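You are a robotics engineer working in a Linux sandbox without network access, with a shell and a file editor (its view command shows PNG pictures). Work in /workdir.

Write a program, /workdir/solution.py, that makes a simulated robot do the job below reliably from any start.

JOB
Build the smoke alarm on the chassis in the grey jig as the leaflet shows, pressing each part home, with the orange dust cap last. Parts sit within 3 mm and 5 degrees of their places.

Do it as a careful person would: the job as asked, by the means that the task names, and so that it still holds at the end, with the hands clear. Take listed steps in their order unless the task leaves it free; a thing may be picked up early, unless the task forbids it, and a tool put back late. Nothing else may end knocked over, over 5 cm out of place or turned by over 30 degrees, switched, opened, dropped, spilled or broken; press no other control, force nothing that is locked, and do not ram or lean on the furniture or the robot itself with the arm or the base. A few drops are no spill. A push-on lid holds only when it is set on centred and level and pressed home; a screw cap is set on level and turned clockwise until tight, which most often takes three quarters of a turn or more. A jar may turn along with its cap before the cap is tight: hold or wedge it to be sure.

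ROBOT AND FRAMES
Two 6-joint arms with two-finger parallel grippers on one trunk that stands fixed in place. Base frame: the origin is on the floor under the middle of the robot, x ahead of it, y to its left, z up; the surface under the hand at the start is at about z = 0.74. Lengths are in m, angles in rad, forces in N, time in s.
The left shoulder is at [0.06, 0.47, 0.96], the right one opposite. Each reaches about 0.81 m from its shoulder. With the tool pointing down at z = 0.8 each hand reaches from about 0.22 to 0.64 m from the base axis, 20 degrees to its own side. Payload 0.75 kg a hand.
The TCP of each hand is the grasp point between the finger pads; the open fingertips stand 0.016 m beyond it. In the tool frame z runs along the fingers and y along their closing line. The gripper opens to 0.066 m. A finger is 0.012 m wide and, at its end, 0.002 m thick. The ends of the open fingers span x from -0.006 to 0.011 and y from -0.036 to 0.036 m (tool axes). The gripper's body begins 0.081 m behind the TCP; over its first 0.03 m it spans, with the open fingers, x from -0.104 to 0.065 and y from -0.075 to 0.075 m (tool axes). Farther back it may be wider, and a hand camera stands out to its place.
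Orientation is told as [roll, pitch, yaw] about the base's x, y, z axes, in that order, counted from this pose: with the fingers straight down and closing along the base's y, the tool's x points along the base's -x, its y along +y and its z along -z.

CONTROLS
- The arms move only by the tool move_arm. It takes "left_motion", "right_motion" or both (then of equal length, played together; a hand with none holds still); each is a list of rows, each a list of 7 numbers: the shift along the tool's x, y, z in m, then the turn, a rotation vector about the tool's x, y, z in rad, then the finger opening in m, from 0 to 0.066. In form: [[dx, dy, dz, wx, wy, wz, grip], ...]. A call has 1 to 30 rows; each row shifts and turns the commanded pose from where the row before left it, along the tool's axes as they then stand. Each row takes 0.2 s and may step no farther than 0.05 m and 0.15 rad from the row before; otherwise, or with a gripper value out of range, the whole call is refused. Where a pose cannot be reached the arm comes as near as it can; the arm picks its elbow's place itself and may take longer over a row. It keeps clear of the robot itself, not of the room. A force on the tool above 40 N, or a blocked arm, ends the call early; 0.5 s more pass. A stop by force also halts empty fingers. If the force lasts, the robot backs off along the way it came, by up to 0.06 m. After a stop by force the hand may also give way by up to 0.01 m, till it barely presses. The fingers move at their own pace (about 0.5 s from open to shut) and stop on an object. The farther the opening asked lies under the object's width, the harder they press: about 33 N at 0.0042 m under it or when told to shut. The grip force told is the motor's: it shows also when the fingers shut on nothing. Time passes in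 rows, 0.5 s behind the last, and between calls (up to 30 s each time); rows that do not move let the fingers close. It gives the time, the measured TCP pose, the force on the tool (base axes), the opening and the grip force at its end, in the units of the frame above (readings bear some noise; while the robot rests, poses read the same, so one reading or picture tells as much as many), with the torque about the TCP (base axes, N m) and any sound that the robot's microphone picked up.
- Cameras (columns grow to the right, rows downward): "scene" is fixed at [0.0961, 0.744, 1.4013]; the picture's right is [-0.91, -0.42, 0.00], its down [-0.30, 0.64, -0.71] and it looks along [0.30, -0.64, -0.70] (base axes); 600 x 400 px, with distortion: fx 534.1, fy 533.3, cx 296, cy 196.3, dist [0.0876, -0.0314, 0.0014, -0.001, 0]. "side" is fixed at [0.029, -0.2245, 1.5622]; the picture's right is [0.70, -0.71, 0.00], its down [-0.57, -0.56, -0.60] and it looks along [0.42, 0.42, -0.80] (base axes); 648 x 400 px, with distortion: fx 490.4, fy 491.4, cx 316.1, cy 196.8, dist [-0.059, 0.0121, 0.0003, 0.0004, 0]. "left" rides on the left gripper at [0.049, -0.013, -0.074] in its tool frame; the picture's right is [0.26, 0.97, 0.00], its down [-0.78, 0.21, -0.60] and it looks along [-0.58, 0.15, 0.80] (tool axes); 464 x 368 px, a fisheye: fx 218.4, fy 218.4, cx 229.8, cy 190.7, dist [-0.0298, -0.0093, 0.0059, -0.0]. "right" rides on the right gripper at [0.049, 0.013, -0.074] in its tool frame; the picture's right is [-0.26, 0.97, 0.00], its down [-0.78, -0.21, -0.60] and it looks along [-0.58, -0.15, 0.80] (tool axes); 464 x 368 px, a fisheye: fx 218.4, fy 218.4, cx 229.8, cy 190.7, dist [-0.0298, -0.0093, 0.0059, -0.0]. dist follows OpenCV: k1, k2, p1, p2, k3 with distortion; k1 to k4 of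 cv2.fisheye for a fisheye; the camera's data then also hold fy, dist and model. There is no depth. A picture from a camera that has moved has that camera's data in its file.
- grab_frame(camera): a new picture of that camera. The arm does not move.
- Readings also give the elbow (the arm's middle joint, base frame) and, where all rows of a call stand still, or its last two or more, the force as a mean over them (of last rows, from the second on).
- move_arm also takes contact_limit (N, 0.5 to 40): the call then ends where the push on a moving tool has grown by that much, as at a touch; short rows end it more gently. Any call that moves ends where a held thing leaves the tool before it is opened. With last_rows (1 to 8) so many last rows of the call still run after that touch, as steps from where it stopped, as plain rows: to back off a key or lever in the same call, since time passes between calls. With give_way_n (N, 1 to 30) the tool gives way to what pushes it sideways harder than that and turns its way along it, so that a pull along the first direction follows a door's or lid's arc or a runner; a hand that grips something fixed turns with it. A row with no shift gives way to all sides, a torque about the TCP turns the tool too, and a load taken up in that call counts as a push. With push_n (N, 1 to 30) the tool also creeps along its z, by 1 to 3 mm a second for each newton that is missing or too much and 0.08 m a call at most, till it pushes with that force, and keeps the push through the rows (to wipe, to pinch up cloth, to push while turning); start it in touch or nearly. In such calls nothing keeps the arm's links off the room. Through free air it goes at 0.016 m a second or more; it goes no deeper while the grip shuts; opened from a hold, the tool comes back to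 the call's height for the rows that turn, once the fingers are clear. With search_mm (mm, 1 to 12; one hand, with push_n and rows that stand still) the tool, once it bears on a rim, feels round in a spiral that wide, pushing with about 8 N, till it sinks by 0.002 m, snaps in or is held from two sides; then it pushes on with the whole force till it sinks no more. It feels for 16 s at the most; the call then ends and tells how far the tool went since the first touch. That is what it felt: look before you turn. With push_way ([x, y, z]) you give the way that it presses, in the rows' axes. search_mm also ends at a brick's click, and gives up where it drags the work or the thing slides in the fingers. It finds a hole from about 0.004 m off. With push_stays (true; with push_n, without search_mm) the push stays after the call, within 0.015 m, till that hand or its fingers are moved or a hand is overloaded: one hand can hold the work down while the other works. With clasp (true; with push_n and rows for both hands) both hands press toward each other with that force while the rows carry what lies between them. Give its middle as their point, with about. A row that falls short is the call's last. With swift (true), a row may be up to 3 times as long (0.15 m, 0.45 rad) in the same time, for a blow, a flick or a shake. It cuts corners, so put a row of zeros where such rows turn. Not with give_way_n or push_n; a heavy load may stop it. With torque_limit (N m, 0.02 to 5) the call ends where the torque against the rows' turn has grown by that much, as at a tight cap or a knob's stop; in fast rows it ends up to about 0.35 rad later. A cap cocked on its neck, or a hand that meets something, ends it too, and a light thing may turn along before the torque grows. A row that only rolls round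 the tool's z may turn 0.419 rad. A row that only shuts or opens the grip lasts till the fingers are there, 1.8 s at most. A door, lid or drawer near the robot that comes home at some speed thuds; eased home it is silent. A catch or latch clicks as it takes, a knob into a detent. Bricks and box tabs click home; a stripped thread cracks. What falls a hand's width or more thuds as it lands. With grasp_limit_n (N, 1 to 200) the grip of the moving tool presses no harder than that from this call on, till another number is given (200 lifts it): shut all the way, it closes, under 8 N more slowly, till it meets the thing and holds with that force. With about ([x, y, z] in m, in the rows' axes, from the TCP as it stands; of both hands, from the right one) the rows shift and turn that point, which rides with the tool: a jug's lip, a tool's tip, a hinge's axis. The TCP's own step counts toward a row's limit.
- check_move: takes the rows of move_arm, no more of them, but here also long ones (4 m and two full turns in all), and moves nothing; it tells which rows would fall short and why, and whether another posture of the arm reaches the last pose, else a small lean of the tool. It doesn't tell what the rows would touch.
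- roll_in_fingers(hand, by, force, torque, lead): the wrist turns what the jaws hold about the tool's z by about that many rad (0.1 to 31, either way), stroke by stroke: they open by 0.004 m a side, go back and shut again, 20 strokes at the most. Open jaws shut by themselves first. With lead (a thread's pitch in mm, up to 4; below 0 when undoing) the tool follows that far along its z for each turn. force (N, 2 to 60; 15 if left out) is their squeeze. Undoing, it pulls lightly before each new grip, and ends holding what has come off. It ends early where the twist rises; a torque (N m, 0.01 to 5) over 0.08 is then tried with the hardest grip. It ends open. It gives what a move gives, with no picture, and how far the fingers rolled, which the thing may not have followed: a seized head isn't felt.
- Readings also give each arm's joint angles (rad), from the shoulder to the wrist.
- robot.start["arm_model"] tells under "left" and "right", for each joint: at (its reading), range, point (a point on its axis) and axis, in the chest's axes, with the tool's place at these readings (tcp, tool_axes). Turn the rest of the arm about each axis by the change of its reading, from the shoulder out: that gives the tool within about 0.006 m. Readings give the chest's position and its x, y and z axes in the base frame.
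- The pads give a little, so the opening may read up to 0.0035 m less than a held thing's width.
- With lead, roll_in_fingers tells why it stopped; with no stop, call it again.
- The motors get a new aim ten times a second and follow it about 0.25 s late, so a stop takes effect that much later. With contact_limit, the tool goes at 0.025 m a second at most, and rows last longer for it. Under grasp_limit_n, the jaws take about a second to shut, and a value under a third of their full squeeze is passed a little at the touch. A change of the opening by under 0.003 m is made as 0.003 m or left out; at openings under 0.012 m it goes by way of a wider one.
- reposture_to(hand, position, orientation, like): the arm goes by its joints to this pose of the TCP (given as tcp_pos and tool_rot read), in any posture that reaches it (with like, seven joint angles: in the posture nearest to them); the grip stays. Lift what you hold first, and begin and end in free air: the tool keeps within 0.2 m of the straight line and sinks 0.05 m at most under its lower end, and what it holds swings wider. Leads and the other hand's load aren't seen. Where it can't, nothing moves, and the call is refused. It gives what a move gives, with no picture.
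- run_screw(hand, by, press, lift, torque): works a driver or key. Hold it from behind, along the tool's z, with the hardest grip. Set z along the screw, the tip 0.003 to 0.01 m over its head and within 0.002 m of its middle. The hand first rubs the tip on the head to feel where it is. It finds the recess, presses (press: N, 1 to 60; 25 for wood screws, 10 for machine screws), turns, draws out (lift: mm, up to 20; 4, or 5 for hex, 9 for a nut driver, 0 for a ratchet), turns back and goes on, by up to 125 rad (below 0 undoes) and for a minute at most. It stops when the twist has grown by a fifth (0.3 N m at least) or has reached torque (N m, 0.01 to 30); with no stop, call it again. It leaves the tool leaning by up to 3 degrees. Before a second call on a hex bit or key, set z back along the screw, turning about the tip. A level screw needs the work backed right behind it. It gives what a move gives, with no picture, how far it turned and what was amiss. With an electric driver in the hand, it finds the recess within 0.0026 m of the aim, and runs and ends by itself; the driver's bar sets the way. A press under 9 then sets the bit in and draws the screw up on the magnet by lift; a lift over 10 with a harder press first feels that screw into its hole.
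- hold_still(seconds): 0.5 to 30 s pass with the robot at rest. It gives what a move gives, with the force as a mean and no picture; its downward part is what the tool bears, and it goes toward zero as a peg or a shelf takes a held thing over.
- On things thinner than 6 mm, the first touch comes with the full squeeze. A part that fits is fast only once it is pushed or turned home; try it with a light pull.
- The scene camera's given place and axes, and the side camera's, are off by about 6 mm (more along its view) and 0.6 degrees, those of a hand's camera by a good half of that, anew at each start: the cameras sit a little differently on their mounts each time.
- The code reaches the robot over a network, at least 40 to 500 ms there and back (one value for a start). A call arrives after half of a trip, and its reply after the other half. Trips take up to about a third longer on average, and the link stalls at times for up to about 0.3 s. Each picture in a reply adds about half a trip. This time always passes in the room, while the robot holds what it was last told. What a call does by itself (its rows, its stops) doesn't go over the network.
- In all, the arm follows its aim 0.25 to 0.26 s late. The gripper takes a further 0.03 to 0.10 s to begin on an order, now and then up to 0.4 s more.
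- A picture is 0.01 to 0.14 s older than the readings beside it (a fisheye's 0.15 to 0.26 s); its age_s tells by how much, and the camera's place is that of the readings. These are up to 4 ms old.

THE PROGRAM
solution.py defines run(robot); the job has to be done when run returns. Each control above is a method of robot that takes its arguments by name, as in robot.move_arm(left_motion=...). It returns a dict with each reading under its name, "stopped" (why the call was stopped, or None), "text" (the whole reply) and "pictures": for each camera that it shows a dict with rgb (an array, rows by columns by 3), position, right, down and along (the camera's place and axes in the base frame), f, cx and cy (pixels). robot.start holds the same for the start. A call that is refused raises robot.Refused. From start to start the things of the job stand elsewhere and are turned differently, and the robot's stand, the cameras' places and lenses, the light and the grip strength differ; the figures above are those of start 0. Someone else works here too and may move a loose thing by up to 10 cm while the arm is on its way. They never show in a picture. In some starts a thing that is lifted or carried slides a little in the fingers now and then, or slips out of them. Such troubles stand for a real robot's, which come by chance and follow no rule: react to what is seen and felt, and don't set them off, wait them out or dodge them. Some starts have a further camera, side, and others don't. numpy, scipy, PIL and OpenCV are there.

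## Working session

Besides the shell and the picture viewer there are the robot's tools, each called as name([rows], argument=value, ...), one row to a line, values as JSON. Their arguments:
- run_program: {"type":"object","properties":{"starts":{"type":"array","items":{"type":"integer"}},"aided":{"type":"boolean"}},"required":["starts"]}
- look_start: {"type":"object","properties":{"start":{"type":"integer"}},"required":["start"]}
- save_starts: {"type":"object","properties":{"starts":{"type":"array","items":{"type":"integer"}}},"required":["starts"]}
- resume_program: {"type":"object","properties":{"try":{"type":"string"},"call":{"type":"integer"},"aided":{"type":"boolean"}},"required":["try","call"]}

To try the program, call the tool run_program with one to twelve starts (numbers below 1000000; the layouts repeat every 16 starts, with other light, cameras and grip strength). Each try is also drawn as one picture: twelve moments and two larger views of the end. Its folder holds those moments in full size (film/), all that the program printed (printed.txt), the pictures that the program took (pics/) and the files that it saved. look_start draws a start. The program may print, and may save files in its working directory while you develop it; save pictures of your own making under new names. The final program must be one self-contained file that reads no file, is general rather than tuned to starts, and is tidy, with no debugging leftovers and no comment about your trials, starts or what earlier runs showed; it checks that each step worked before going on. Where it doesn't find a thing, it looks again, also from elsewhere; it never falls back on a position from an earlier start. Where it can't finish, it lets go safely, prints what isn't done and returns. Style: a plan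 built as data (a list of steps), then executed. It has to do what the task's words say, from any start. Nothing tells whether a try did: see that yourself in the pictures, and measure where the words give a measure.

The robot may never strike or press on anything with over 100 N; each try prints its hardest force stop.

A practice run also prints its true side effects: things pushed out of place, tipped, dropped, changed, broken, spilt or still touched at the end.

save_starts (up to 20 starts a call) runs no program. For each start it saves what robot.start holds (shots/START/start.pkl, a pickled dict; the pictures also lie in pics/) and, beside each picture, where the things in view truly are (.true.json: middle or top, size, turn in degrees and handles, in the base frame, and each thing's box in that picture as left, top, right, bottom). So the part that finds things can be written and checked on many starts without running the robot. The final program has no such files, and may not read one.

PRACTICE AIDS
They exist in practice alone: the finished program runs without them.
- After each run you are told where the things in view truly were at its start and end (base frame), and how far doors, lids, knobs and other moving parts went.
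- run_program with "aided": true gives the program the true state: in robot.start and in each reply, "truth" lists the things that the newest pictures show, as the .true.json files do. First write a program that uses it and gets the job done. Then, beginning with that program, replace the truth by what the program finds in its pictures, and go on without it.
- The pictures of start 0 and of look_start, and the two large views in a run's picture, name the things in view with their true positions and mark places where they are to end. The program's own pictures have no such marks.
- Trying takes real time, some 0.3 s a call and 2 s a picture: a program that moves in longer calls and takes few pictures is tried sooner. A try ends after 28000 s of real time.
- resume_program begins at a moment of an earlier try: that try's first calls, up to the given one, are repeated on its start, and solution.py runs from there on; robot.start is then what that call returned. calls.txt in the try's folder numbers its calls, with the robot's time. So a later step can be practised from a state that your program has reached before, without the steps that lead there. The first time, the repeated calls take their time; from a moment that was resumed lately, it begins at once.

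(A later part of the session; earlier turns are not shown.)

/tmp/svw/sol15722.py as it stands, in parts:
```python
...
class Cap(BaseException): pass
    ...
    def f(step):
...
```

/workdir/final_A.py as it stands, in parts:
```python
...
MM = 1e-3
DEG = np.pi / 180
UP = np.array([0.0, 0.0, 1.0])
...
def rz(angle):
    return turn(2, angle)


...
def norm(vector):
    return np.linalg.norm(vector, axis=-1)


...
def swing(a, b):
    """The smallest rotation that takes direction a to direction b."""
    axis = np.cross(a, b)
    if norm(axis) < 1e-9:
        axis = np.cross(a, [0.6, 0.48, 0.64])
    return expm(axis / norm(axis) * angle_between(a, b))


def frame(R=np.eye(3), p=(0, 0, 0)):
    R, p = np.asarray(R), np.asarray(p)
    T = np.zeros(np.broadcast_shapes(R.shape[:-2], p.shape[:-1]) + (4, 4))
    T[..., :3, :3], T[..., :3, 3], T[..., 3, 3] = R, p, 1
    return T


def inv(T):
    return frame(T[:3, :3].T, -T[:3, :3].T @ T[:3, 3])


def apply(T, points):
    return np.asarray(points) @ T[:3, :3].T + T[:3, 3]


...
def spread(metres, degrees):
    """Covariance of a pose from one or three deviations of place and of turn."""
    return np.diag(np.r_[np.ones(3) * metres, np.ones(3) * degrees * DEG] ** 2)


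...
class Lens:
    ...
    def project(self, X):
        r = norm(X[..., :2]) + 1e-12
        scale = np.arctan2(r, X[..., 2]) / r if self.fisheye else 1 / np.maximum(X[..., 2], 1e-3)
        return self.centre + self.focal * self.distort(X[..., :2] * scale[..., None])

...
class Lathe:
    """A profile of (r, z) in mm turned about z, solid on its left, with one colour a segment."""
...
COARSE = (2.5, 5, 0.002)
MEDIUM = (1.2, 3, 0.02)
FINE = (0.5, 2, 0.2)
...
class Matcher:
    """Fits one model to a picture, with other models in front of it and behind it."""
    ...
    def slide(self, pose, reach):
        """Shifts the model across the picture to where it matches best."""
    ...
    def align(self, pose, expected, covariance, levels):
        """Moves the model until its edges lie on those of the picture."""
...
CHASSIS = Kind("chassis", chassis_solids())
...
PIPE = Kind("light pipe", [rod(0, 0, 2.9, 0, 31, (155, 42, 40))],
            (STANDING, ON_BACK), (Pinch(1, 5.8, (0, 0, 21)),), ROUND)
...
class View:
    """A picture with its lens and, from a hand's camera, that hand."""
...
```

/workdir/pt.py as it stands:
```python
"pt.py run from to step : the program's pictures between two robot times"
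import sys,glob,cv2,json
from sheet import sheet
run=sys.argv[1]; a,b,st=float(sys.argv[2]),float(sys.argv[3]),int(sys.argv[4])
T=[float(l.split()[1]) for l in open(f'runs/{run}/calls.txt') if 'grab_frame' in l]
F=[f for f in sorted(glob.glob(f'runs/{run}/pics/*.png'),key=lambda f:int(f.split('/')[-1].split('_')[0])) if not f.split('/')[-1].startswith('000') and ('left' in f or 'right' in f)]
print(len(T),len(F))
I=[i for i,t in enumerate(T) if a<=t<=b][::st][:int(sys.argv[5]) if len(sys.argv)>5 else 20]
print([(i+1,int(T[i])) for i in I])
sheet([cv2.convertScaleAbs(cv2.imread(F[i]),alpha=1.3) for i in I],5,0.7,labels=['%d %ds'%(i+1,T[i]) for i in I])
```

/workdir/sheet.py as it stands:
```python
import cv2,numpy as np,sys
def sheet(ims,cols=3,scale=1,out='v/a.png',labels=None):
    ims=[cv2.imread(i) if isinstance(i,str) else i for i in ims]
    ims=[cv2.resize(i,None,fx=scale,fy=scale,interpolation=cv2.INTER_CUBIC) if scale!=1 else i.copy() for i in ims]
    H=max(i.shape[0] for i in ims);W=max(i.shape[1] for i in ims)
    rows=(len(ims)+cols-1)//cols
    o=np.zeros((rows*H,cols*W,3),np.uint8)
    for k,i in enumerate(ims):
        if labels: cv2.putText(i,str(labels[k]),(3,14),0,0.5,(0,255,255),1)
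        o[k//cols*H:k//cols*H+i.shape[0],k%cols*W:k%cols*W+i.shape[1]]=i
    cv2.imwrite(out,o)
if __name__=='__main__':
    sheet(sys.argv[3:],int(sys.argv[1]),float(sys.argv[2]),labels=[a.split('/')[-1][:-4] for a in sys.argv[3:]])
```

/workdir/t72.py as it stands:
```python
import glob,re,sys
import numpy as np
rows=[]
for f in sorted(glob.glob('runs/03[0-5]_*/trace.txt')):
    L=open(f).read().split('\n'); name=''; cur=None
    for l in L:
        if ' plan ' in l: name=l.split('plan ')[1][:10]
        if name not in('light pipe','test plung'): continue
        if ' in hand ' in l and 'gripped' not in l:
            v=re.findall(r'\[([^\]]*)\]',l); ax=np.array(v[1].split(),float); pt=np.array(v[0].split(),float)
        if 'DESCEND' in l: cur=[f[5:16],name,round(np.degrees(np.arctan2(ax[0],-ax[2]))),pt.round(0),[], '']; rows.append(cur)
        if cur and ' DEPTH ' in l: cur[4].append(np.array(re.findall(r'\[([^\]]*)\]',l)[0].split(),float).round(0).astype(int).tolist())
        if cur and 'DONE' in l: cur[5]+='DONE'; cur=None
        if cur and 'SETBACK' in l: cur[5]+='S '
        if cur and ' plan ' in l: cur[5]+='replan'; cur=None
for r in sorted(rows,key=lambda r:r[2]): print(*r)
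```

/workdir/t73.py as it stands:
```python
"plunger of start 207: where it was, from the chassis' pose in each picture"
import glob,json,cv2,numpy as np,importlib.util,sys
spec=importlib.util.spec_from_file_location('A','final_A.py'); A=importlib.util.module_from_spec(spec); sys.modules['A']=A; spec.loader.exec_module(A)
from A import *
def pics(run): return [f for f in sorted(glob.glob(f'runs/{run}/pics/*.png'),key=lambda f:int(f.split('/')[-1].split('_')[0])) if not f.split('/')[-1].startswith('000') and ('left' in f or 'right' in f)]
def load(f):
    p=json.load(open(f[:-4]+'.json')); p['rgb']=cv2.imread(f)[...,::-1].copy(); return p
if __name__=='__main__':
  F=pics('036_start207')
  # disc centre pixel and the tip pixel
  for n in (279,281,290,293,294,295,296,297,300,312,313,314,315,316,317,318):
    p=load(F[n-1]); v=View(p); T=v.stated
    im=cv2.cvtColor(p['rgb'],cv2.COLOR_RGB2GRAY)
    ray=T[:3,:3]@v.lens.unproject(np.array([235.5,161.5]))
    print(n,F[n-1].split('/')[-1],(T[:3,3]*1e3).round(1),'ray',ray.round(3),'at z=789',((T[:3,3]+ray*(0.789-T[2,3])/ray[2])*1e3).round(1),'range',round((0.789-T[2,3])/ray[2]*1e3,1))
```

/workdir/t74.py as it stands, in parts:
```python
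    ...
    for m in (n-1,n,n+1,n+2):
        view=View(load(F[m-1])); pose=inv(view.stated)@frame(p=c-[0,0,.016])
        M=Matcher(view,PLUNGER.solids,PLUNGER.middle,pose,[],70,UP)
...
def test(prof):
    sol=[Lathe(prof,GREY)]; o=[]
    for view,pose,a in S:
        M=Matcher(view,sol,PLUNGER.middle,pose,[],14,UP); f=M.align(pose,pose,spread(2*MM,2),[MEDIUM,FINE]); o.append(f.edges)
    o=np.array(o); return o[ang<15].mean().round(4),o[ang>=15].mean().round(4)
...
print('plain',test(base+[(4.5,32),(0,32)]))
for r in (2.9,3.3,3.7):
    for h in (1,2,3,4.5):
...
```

```bash
cd /workdir && cat >> t74.py <<'E'
print('--')
for r in (2.6,2.85,3.1):
    for h in (2.5,3,3.5):
        print(r,h,test(base+[(4.5,32-h),(r,32),(0,32)]),flush=True)
top=[(4.5,29),(3,32),(0,32)]
for tip in ([(0,0),(2,0),(3,1.5)],[(0,0),(1.5,0),(3,2.5)],[(0,0),(2.3,0),(3,1)],[(0,0),(3,0)]):
    for sh in ([(3,12.4),(4.5,12.4)],[(3,11.5),(4.5,13)],[(3,11),(4.5,11)],[(3,13.5),(4.5,13.5)]):
        print(tip,sh,test(tip+sh+top),flush=True)
E
sed -i 's/^for r in (2.9,3.3,3.7):/for r in ():/' t74.py; python t74.py | sed 's/np.float64//g'
```

```text
88
37
plain ((0.9251), (0.9665))
--
2.6 2.5 ((0.965), (0.9823))
2.6 3 ((0.9655), (0.9829))
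2.6 3.5 ((0.9657), (0.9816))
2.85 2.5 ((0.9689), (0.9843))
2.85 3 ((0.9699), (0.9845))
2.85 3.5 ((0.9706), (0.9829))
3.1 2.5 ((0.9697), (0.9851))
3.1 3 ((0.9712), (0.9849))
3.1 3.5 ((0.9713), (0.9828))
[(0, 0), (2, 0), (3, 1.5)] [(3, 12.4), (4.5, 12.4)] ((0.971), (0.9824))
[(0, 0), (2, 0), (3, 1.5)] [(3, 11.5), (4.5, 13)] ((0.9718), (0.9846))
[(0, 0), (2, 0), (3, 1.5)] [(3, 11), (4.5, 11)] ((0.9687), (0.9717))
[(0, 0), (2, 0), (3, 1.5)] [(3, 13.5), (4.5, 13.5)] ((0.9726), (0.985))
[(0, 0), (1.5, 0), (3, 2.5)] [(3, 12.4), (4.5, 12.4)] ((0.9707), (0.9792))
[(0, 0), (1.5, 0), (3, 2.5)] [(3, 11.5), (4.5, 13)] ((0.9717), (0.9827))
[(0, 0), (1.5, 0), (3, 2.5)] [(3, 11), (4.5, 11)] ((0.9683), (0.9671))
[(0, 0), (1.5, 0), (3, 2.5)] [(3, 13.5), (4.5, 13.5)] ((0.9725), (0.9843))
[(0, 0), (2.3, 0), (3, 1)] [(3, 12.4), (4.5, 12.4)] ((0.971), (0.9836))
[(0, 0), (2.3, 0), (3, 1)] [(3, 11.5), (4.5, 13)] ((0.9717), (0.9852))
[(0, 0), (2.3, 0), (3, 1)] [(3, 11), (4.5, 11)] ((0.9689), (0.9743))
[(0, 0), (2.3, 0), (3, 1)] [(3, 13.5), (4.5, 13.5)] ((0.9725), (0.9851))
[(0, 0), (3, 0)] [(3, 12.4), (4.5, 12.4)] ((0.9709), (0.985))
[(0, 0), (3, 0)] [(3, 11.5), (4.5, 13)] ((0.9714), (0.985))
[(0, 0), (3, 0)] [(3, 11), (4.5, 11)] ((0.9689), (0.9783))
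[(0, 0), (3, 0)] [(3, 13.5), (4.5, 13.5)] ((0.972), (0.984))
```

```bash
cd /workdir && sed -e "s/('light pipe','test plung')/tuple(sys.argv[1:])/" -e "s/03\[0-5\]/035/" -e "s/if cur and 'DONE'/if cur and ' rub ' in l: cur[4].append('rub')\n        if cur and 'DONE'/" t72.py > t75.py && python t75.py 'insect scr' 'cover left' 'cover righ' 'dust cap l' 'dust cap r' 'yellow sen' 'blue emitt' 'cell left ' 'cell right' 'horn left ' 'horn right' 'smoke cham' | grep -E "rub|S |replan|[^E]$" | cut -c1-210
sed -e "s/test pl/light pi/g" -e "s/PLUNGER/PIPE/g" -e "s/,GREY)/,(155,42,40))/" -e "s/\[0,0,.016\]/[0,0,.0155]/" t74.py | sed '/^base=/,$d' > t76.py; cat >> t76.py <<'E'
for prof in ([(0,0),(2.9,0),(2.9,31),(0,31)],[(0,0),(2.9,0),(2.9,30),(2.2,31),(0,31)],[(0,0),(2.9,0),(2.9,29),(2,31),(0,31)],[(0,0),(2.9,0),(2.9,28),(1.8,31),(0,31)],[(0,0),(2.9,0),(2.9,29),(1.4,31),(0,31)],[(0,0),(3.1,0),(3.1,29),(2,31),(0,31)],[(0,0),(2.7,0),(2.7,31),(0,31)]):
    print(prof,test(prof))
E
python t76.py 2>&1| sed 's/np.float64//g'
```

```text
50
13
[(0, 0), (2.9, 0), (2.9, 31), (0, 31)] ((0.8479), (0.8502))
[(0, 0), (2.9, 0), (2.9, 30), (2.2, 31), (0, 31)] ((0.8735), (0.8617))
[(0, 0), (2.9, 0), (2.9, 29), (2, 31), (0, 31)] ((0.8823), (0.8714))
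[(0, 0), (2.9, 0), (2.9, 28), (1.8, 31), (0, 31)] ((0.885), (0.8683))
[(0, 0), (2.9, 0), (2.9, 29), (1.4, 31), (0, 31)] ((0.8822), (0.872))
[(0, 0), (3.1, 0), (3.1, 29), (2, 31), (0, 31)] ((0.8791), (0.8589))
[(0, 0), (2.7, 0), (2.7, 31), (0, 31)] ((0.8505), (0.8504))  File "/workdir/t75.py", line 8
    if name not intuple(sys.argv[1:]): continue
                ^^^^^^^
SyntaxError: invalid syntax
```

```bash
cd /workdir && sed -i 's/not intuple/not in tuple/' t75.py && python t75.py 'insect scr' 'cover left' 'cover righ' 'dust cap l' 'dust cap r' 'yellow sen' 'blue emitt' 'cell left ' 'cell right' 'horn left ' 'horn right' 'smoke cham' | grep -E "rub|S |replan|[^E]$" | cut -c1-210; python - <<'E'
import glob,cv2
from sheet import sheet
from t73 import pics
F=pics('035_start80'); ims=[];labs=[]
for n in (297,298,300,303,305,306,308,311,312,313,315,318):
    ims.append(cv2.resize(cv2.convertScaleAbs(cv2.imread(F[n-1])[80:200,160:310],alpha=1.5),None,fx=2.6,fy=2.6,interpolation=cv2.INTER_CUBIC)); labs.append(n)
sheet(ims,4,1,labels=labs)
E
```

```text
035_start95 smoke cham -26 [-2. -0. -2.] [[0, 0, 4], 'rub', [0, 0, 3], [0, -1, 2], 'rub', [0, -1, 3], [0, -1, 1]] DONE
035_start84 dust cap r -23 [-1. -0. -2.] [[1, 1, 3], 'rub', [-1, 0, 4], [-1, 0, 3], 'rub', [0, 1, 4], [-1, 0, 3]] DONE
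035_start87 smoke cham -23 [-1. -0. -3.] [[0, 1, 4], 'rub', [-1, 1, 3], [-1, 0, 2], [-1, 0, 2], [-2, 3, -7]] DONE
035_start91 blue emitt -1 [ 0. -0.  0.] [[7, -5, 6]] 
035_start87 yellow sen 1 [-1.  0. -3.] [[2, -1, 2], 'rub', [1, 0, 0], [0, 0, -1]] DONE
035_start92 smoke cham 2 [ 0. -0. -3.] [[2, -1, 3], 'rub', [0, -1, 1], [0, 0, -1]] DONE
035_start84 blue emitt 19 [ 2. -0. -3.] [[2, 0, 2], 'rub', [0, 0, -1], [0, 0, -1]] S DONE
035_start90 blue emitt 23 [ 1. -0. -3.] [[0, 0, -1]] S DONE
035_start88 blue emitt 27 [ 1. -1. -8.] [[-1, 0, 4], 'rub', [-1, 0, 4], [-1, 0, 4], 'rub', [-1, 0, 4], [-1, 0, 4]] S replan
```

View /workdir/v/a.png

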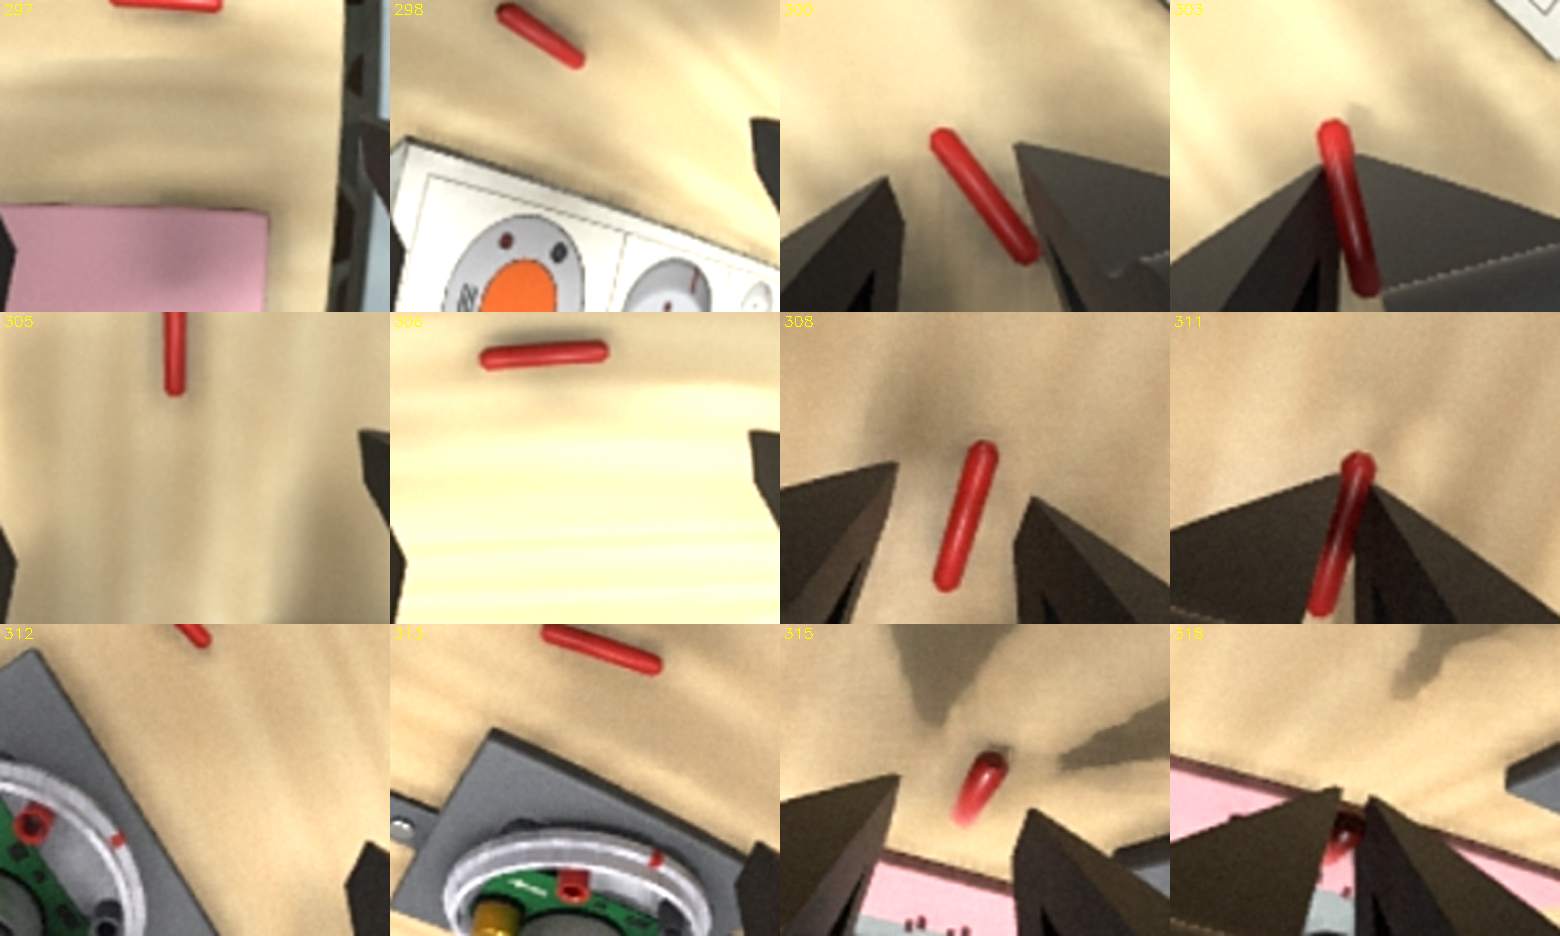

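```bash
cd /workdir && grep "TRUTH light" runs/035_start80/trace.txt | cut -c1-120; cat > t77.py <<'E'
from t73 import *
F=pics('035_start80'); C=(155,42,40)
def prof(a,b): return [Lathe([(0,0),(a[0],0),(2.9,a[1]),(2.9,31-b[1]),(b[0],31),(0,31)],C)]
S=[]
for n,c,ax in [(k,(624,-71,743),(0.12,.99,0)) for k in (297,298,299,300)]+[(k,(304,106,743),(-.02,1,0)) for k in (305,306,307,308)]+[(k,(422,89,743),(-.2,.98,0)) for k in (312,313)]:
    view=View(load(F[n-1])); R=swing(UP,np.array(ax)/norm(np.array(ax))); pose=inv(view.stated)@frame(R,np.array(c)*1e-3-R@PIPE.middle)
    sol=prof((2,1.5),(2,1.5)); M=Matcher(view,sol,PIPE.middle,pose,[],70,UP); pose,s=M.slide(pose,45)
    M=Matcher(view,sol,PIPE.middle,pose,[],14,UP); f=M.align(pose,pose,spread(4*MM,6),[COARSE,MEDIUM,FINE]); S.append((view,f.pose))
def test(sol):
    o=[]
    for view,pose in S:
        M=Matcher(view,sol,PIPE.middle,pose,[],14,UP); o.append(M.align(pose,pose,spread(2*MM,2),[MEDIUM,FINE]).edges)
    return np.array(o)
for a,b in [((2.89,.1),(2.89,.1)),((2,1.5),(2,1.5)),((1.8,2.3),(1.8,2.3)),((1.5,1.5),(1.5,1.5)),((1.5,2.3),(1.5,2.3)),((2.3,1),(1.5,2.3)),((1.5,2.3),(2.3,1))]:
    o=test(prof(a,b)); print(a,b,o.mean().round(4),((o-.9)*1000).round().astype(int))
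E
python t77.py
```

```text
256|1143|164 TRUTH light pipe [418 -72 21] 91 0 est-truth [-5.6 4 0.5] z axis [-0 -0 1]
298|1302|189 TRUTH light pipe [624 -71 3] 176 90 est-truth [-1.4 0.8 -0.1] z axis [0.12 0.99 -0]
306|1368|194 TRUTH light pipe [304 106 3] -179 90 est-truth [0.6 2.6 -0.1] z axis [-0.02 1 -0]
313|1409|199 TRUTH light pipe [422 89 3] 13 90 est-truth [-0.4 1.9 -0.1] z axis [-0.2 0.98 -0]
339|1501|208 TRUTH light pipe [486 121 32] -59 0 est-truth [-0.3 0.1 12.6] z axis [-0 -0 1]
340|1505|209 TRUTH light pipe [486 121 32] -59 0 est-truth [-0.3 0.1 12.6] z axis [-0 -0 1]
340|1505|209 TRUTH light pipe [486 121 32] -59 0 est-truth [-0.3 0.1 0.2] z axis [-0 -0 1]
(2.89, 0.1) (2.89, 0.1) 0.91 [ -4  52  26 -46  12  25  13 -11  14  20]
(2, 1.5) (2, 1.5) 0.927 [  8  64  43 -12  28  41  29   9  26  33]
(1.8, 2.3) (1.8, 2.3) 0.9281 [11 64 43 -6 31 40 29  9 27 34]
(1.5, 1.5) (1.5, 1.5) 0.9298 [12 63 45 -5 33 45 32 11 28 35]
(1.5, 2.3) (1.5, 2.3) 0.929 [10 63 44 -2 32 43 30 10 26 34]
(2.3, 1) (1.5, 2.3) 0.9254 [  8  61  40 -11  31  38  27   3  26  31]
(1.5, 2.3) (2.3, 1) 0.9264 [  7  64  42 -11  30  42  28   8  22  32]
```

```bash
cd /workdir && cat > t78.py <<'E'
from t73 import *
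def score(run,n,y,x=.47):
    F=pics(run); view=View(load(F[n-1])); pose=inv(view.stated)@frame(rz(-np.pi/2),(x,y,.74))
    if norm(view.lens.project(apply(pose,CHASSIS.middle))-view.lens.centre)>150: return None
    jig=CHASSIS.solids[:4]
    M=Matcher(view,jig,CHASSIS.middle,pose,[],70,None); pose,s=M.slide(pose,40)
    M=Matcher(view,jig,CHASSIS.middle,pose,[],30,None); pose=M.align(pose,pose,spread(8*MM,4),[COARSE,COARSE,MEDIUM]).pose
    M=Matcher(view,CHASSIS.solids,CHASSIS.middle,pose,[],14,None); f=M.align(pose,pose,spread(2*MM,1),[MEDIUM,FINE])
    a=np.arange(36)*10*DEG
    def bright(P):
        px=np.clip(view.lens.project(apply(pose,P*MM)).round().astype(int),0,np.array(view.lens.size)-1); return view.rgb[px[:,1],px[:,0]].mean(1)
    ring=bright(np.c_[47*np.cos(a),47*np.sin(a),np.full(36,21)]); cor=bright(np.array([(i*53,j*48,7.8) for i in(-1,1) for j in(-1,1)]))
    return n,round(f.edges,2),round(f.colour,2),round(f.score,2),round(np.percentile(ring,70)/np.median(cor),2)
for n in list(range(10,20))+[270,271]+list(range(338,352)): print(score('036_start207',n,.09))
N=len(pics('036_start209'))
for n in range(N-36,N,3): print('cover',score('036_start209',n,.09))
E
python t78.py 2>&1 | sed 's/np.float[0-9]*//g' | grep -v None
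```

```text
(12, 0.8, 0.88, 0.71, (1.76))
(16, 0.91, 0.94, 0.86, (1.86))
(17, 0.89, 0.93, 0.83, (1.77))
(18, 0.88, 0.92, 0.81, (1.72))
(19, 0.89, 0.92, 0.82, (2.08))
(270, 0.72, 0.83, 0.6, (1.69))
(271, 0.26, 0.32, 0.08, (1.43))
(338, 0.46, 0.53, 0.25, (1.08))
(339, 0.18, 0.32, 0.06, (1.52))
(340, 0.65, 0.75, 0.49, (1.07))
(341, 0.68, 0.59, 0.4, (1.14))
(342, 0.67, 0.57, 0.38, (1.1))
(343, 0.43, 0.65, 0.28, (1.18))
(344, 0.33, 0.25, 0.08, (1.17))
(345, 0.07, -0.08, 0.0, (2.22))
(346, 0.34, 0.25, 0.08, (1.47))
(347, 0.49, 0.52, 0.26, (0.98))
(348, 0.3, 0.54, 0.16, (0.98))
(349, 0.32, 0.42, 0.13, (1.0))
cover (328, 0.11, -0.04, 0.0, (1.6))
cover (331, 0.15, 0.05, 0.01, (1.88))
cover (334, 0.14, -0.0, 0.0, (1.56))
cover (337, 0.21, 0.08, 0.02, (1.48))
cover (340, 0.21, 0.1, 0.02, (1.34))
cover (343, 0.15, 0.05, 0.01, (1.36))
cover (346, 0.47, 0.42, 0.2, (1.91))
cover (352, 0.54, 0.82, 0.44, (2.18))
cover (355, 0.52, 0.38, 0.2, (2.26))
cover (358, 0.43, 0.33, 0.14, (2.15))
cover (361, 0.41, 0.34, 0.14, (2.17))
```

```bash
cd /workdir && python pt.py 036_start207 925 1140 2 25
```

```text
479 479
[(172, 926), (174, 931), (176, 937), (178, 949), (180, 964), (182, 977), (184, 987), (186, 993), (188, 998), (190, 1004), (192, 1009), (194, 1015), (196, 1021), (198, 1027), (200, 1032), (202, 1040), (204, 1055), (206, 1062), (208, 1081), (210, 1092), (212, 1101), (214, 1108), (216, 1123), (218, 1136)]
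```

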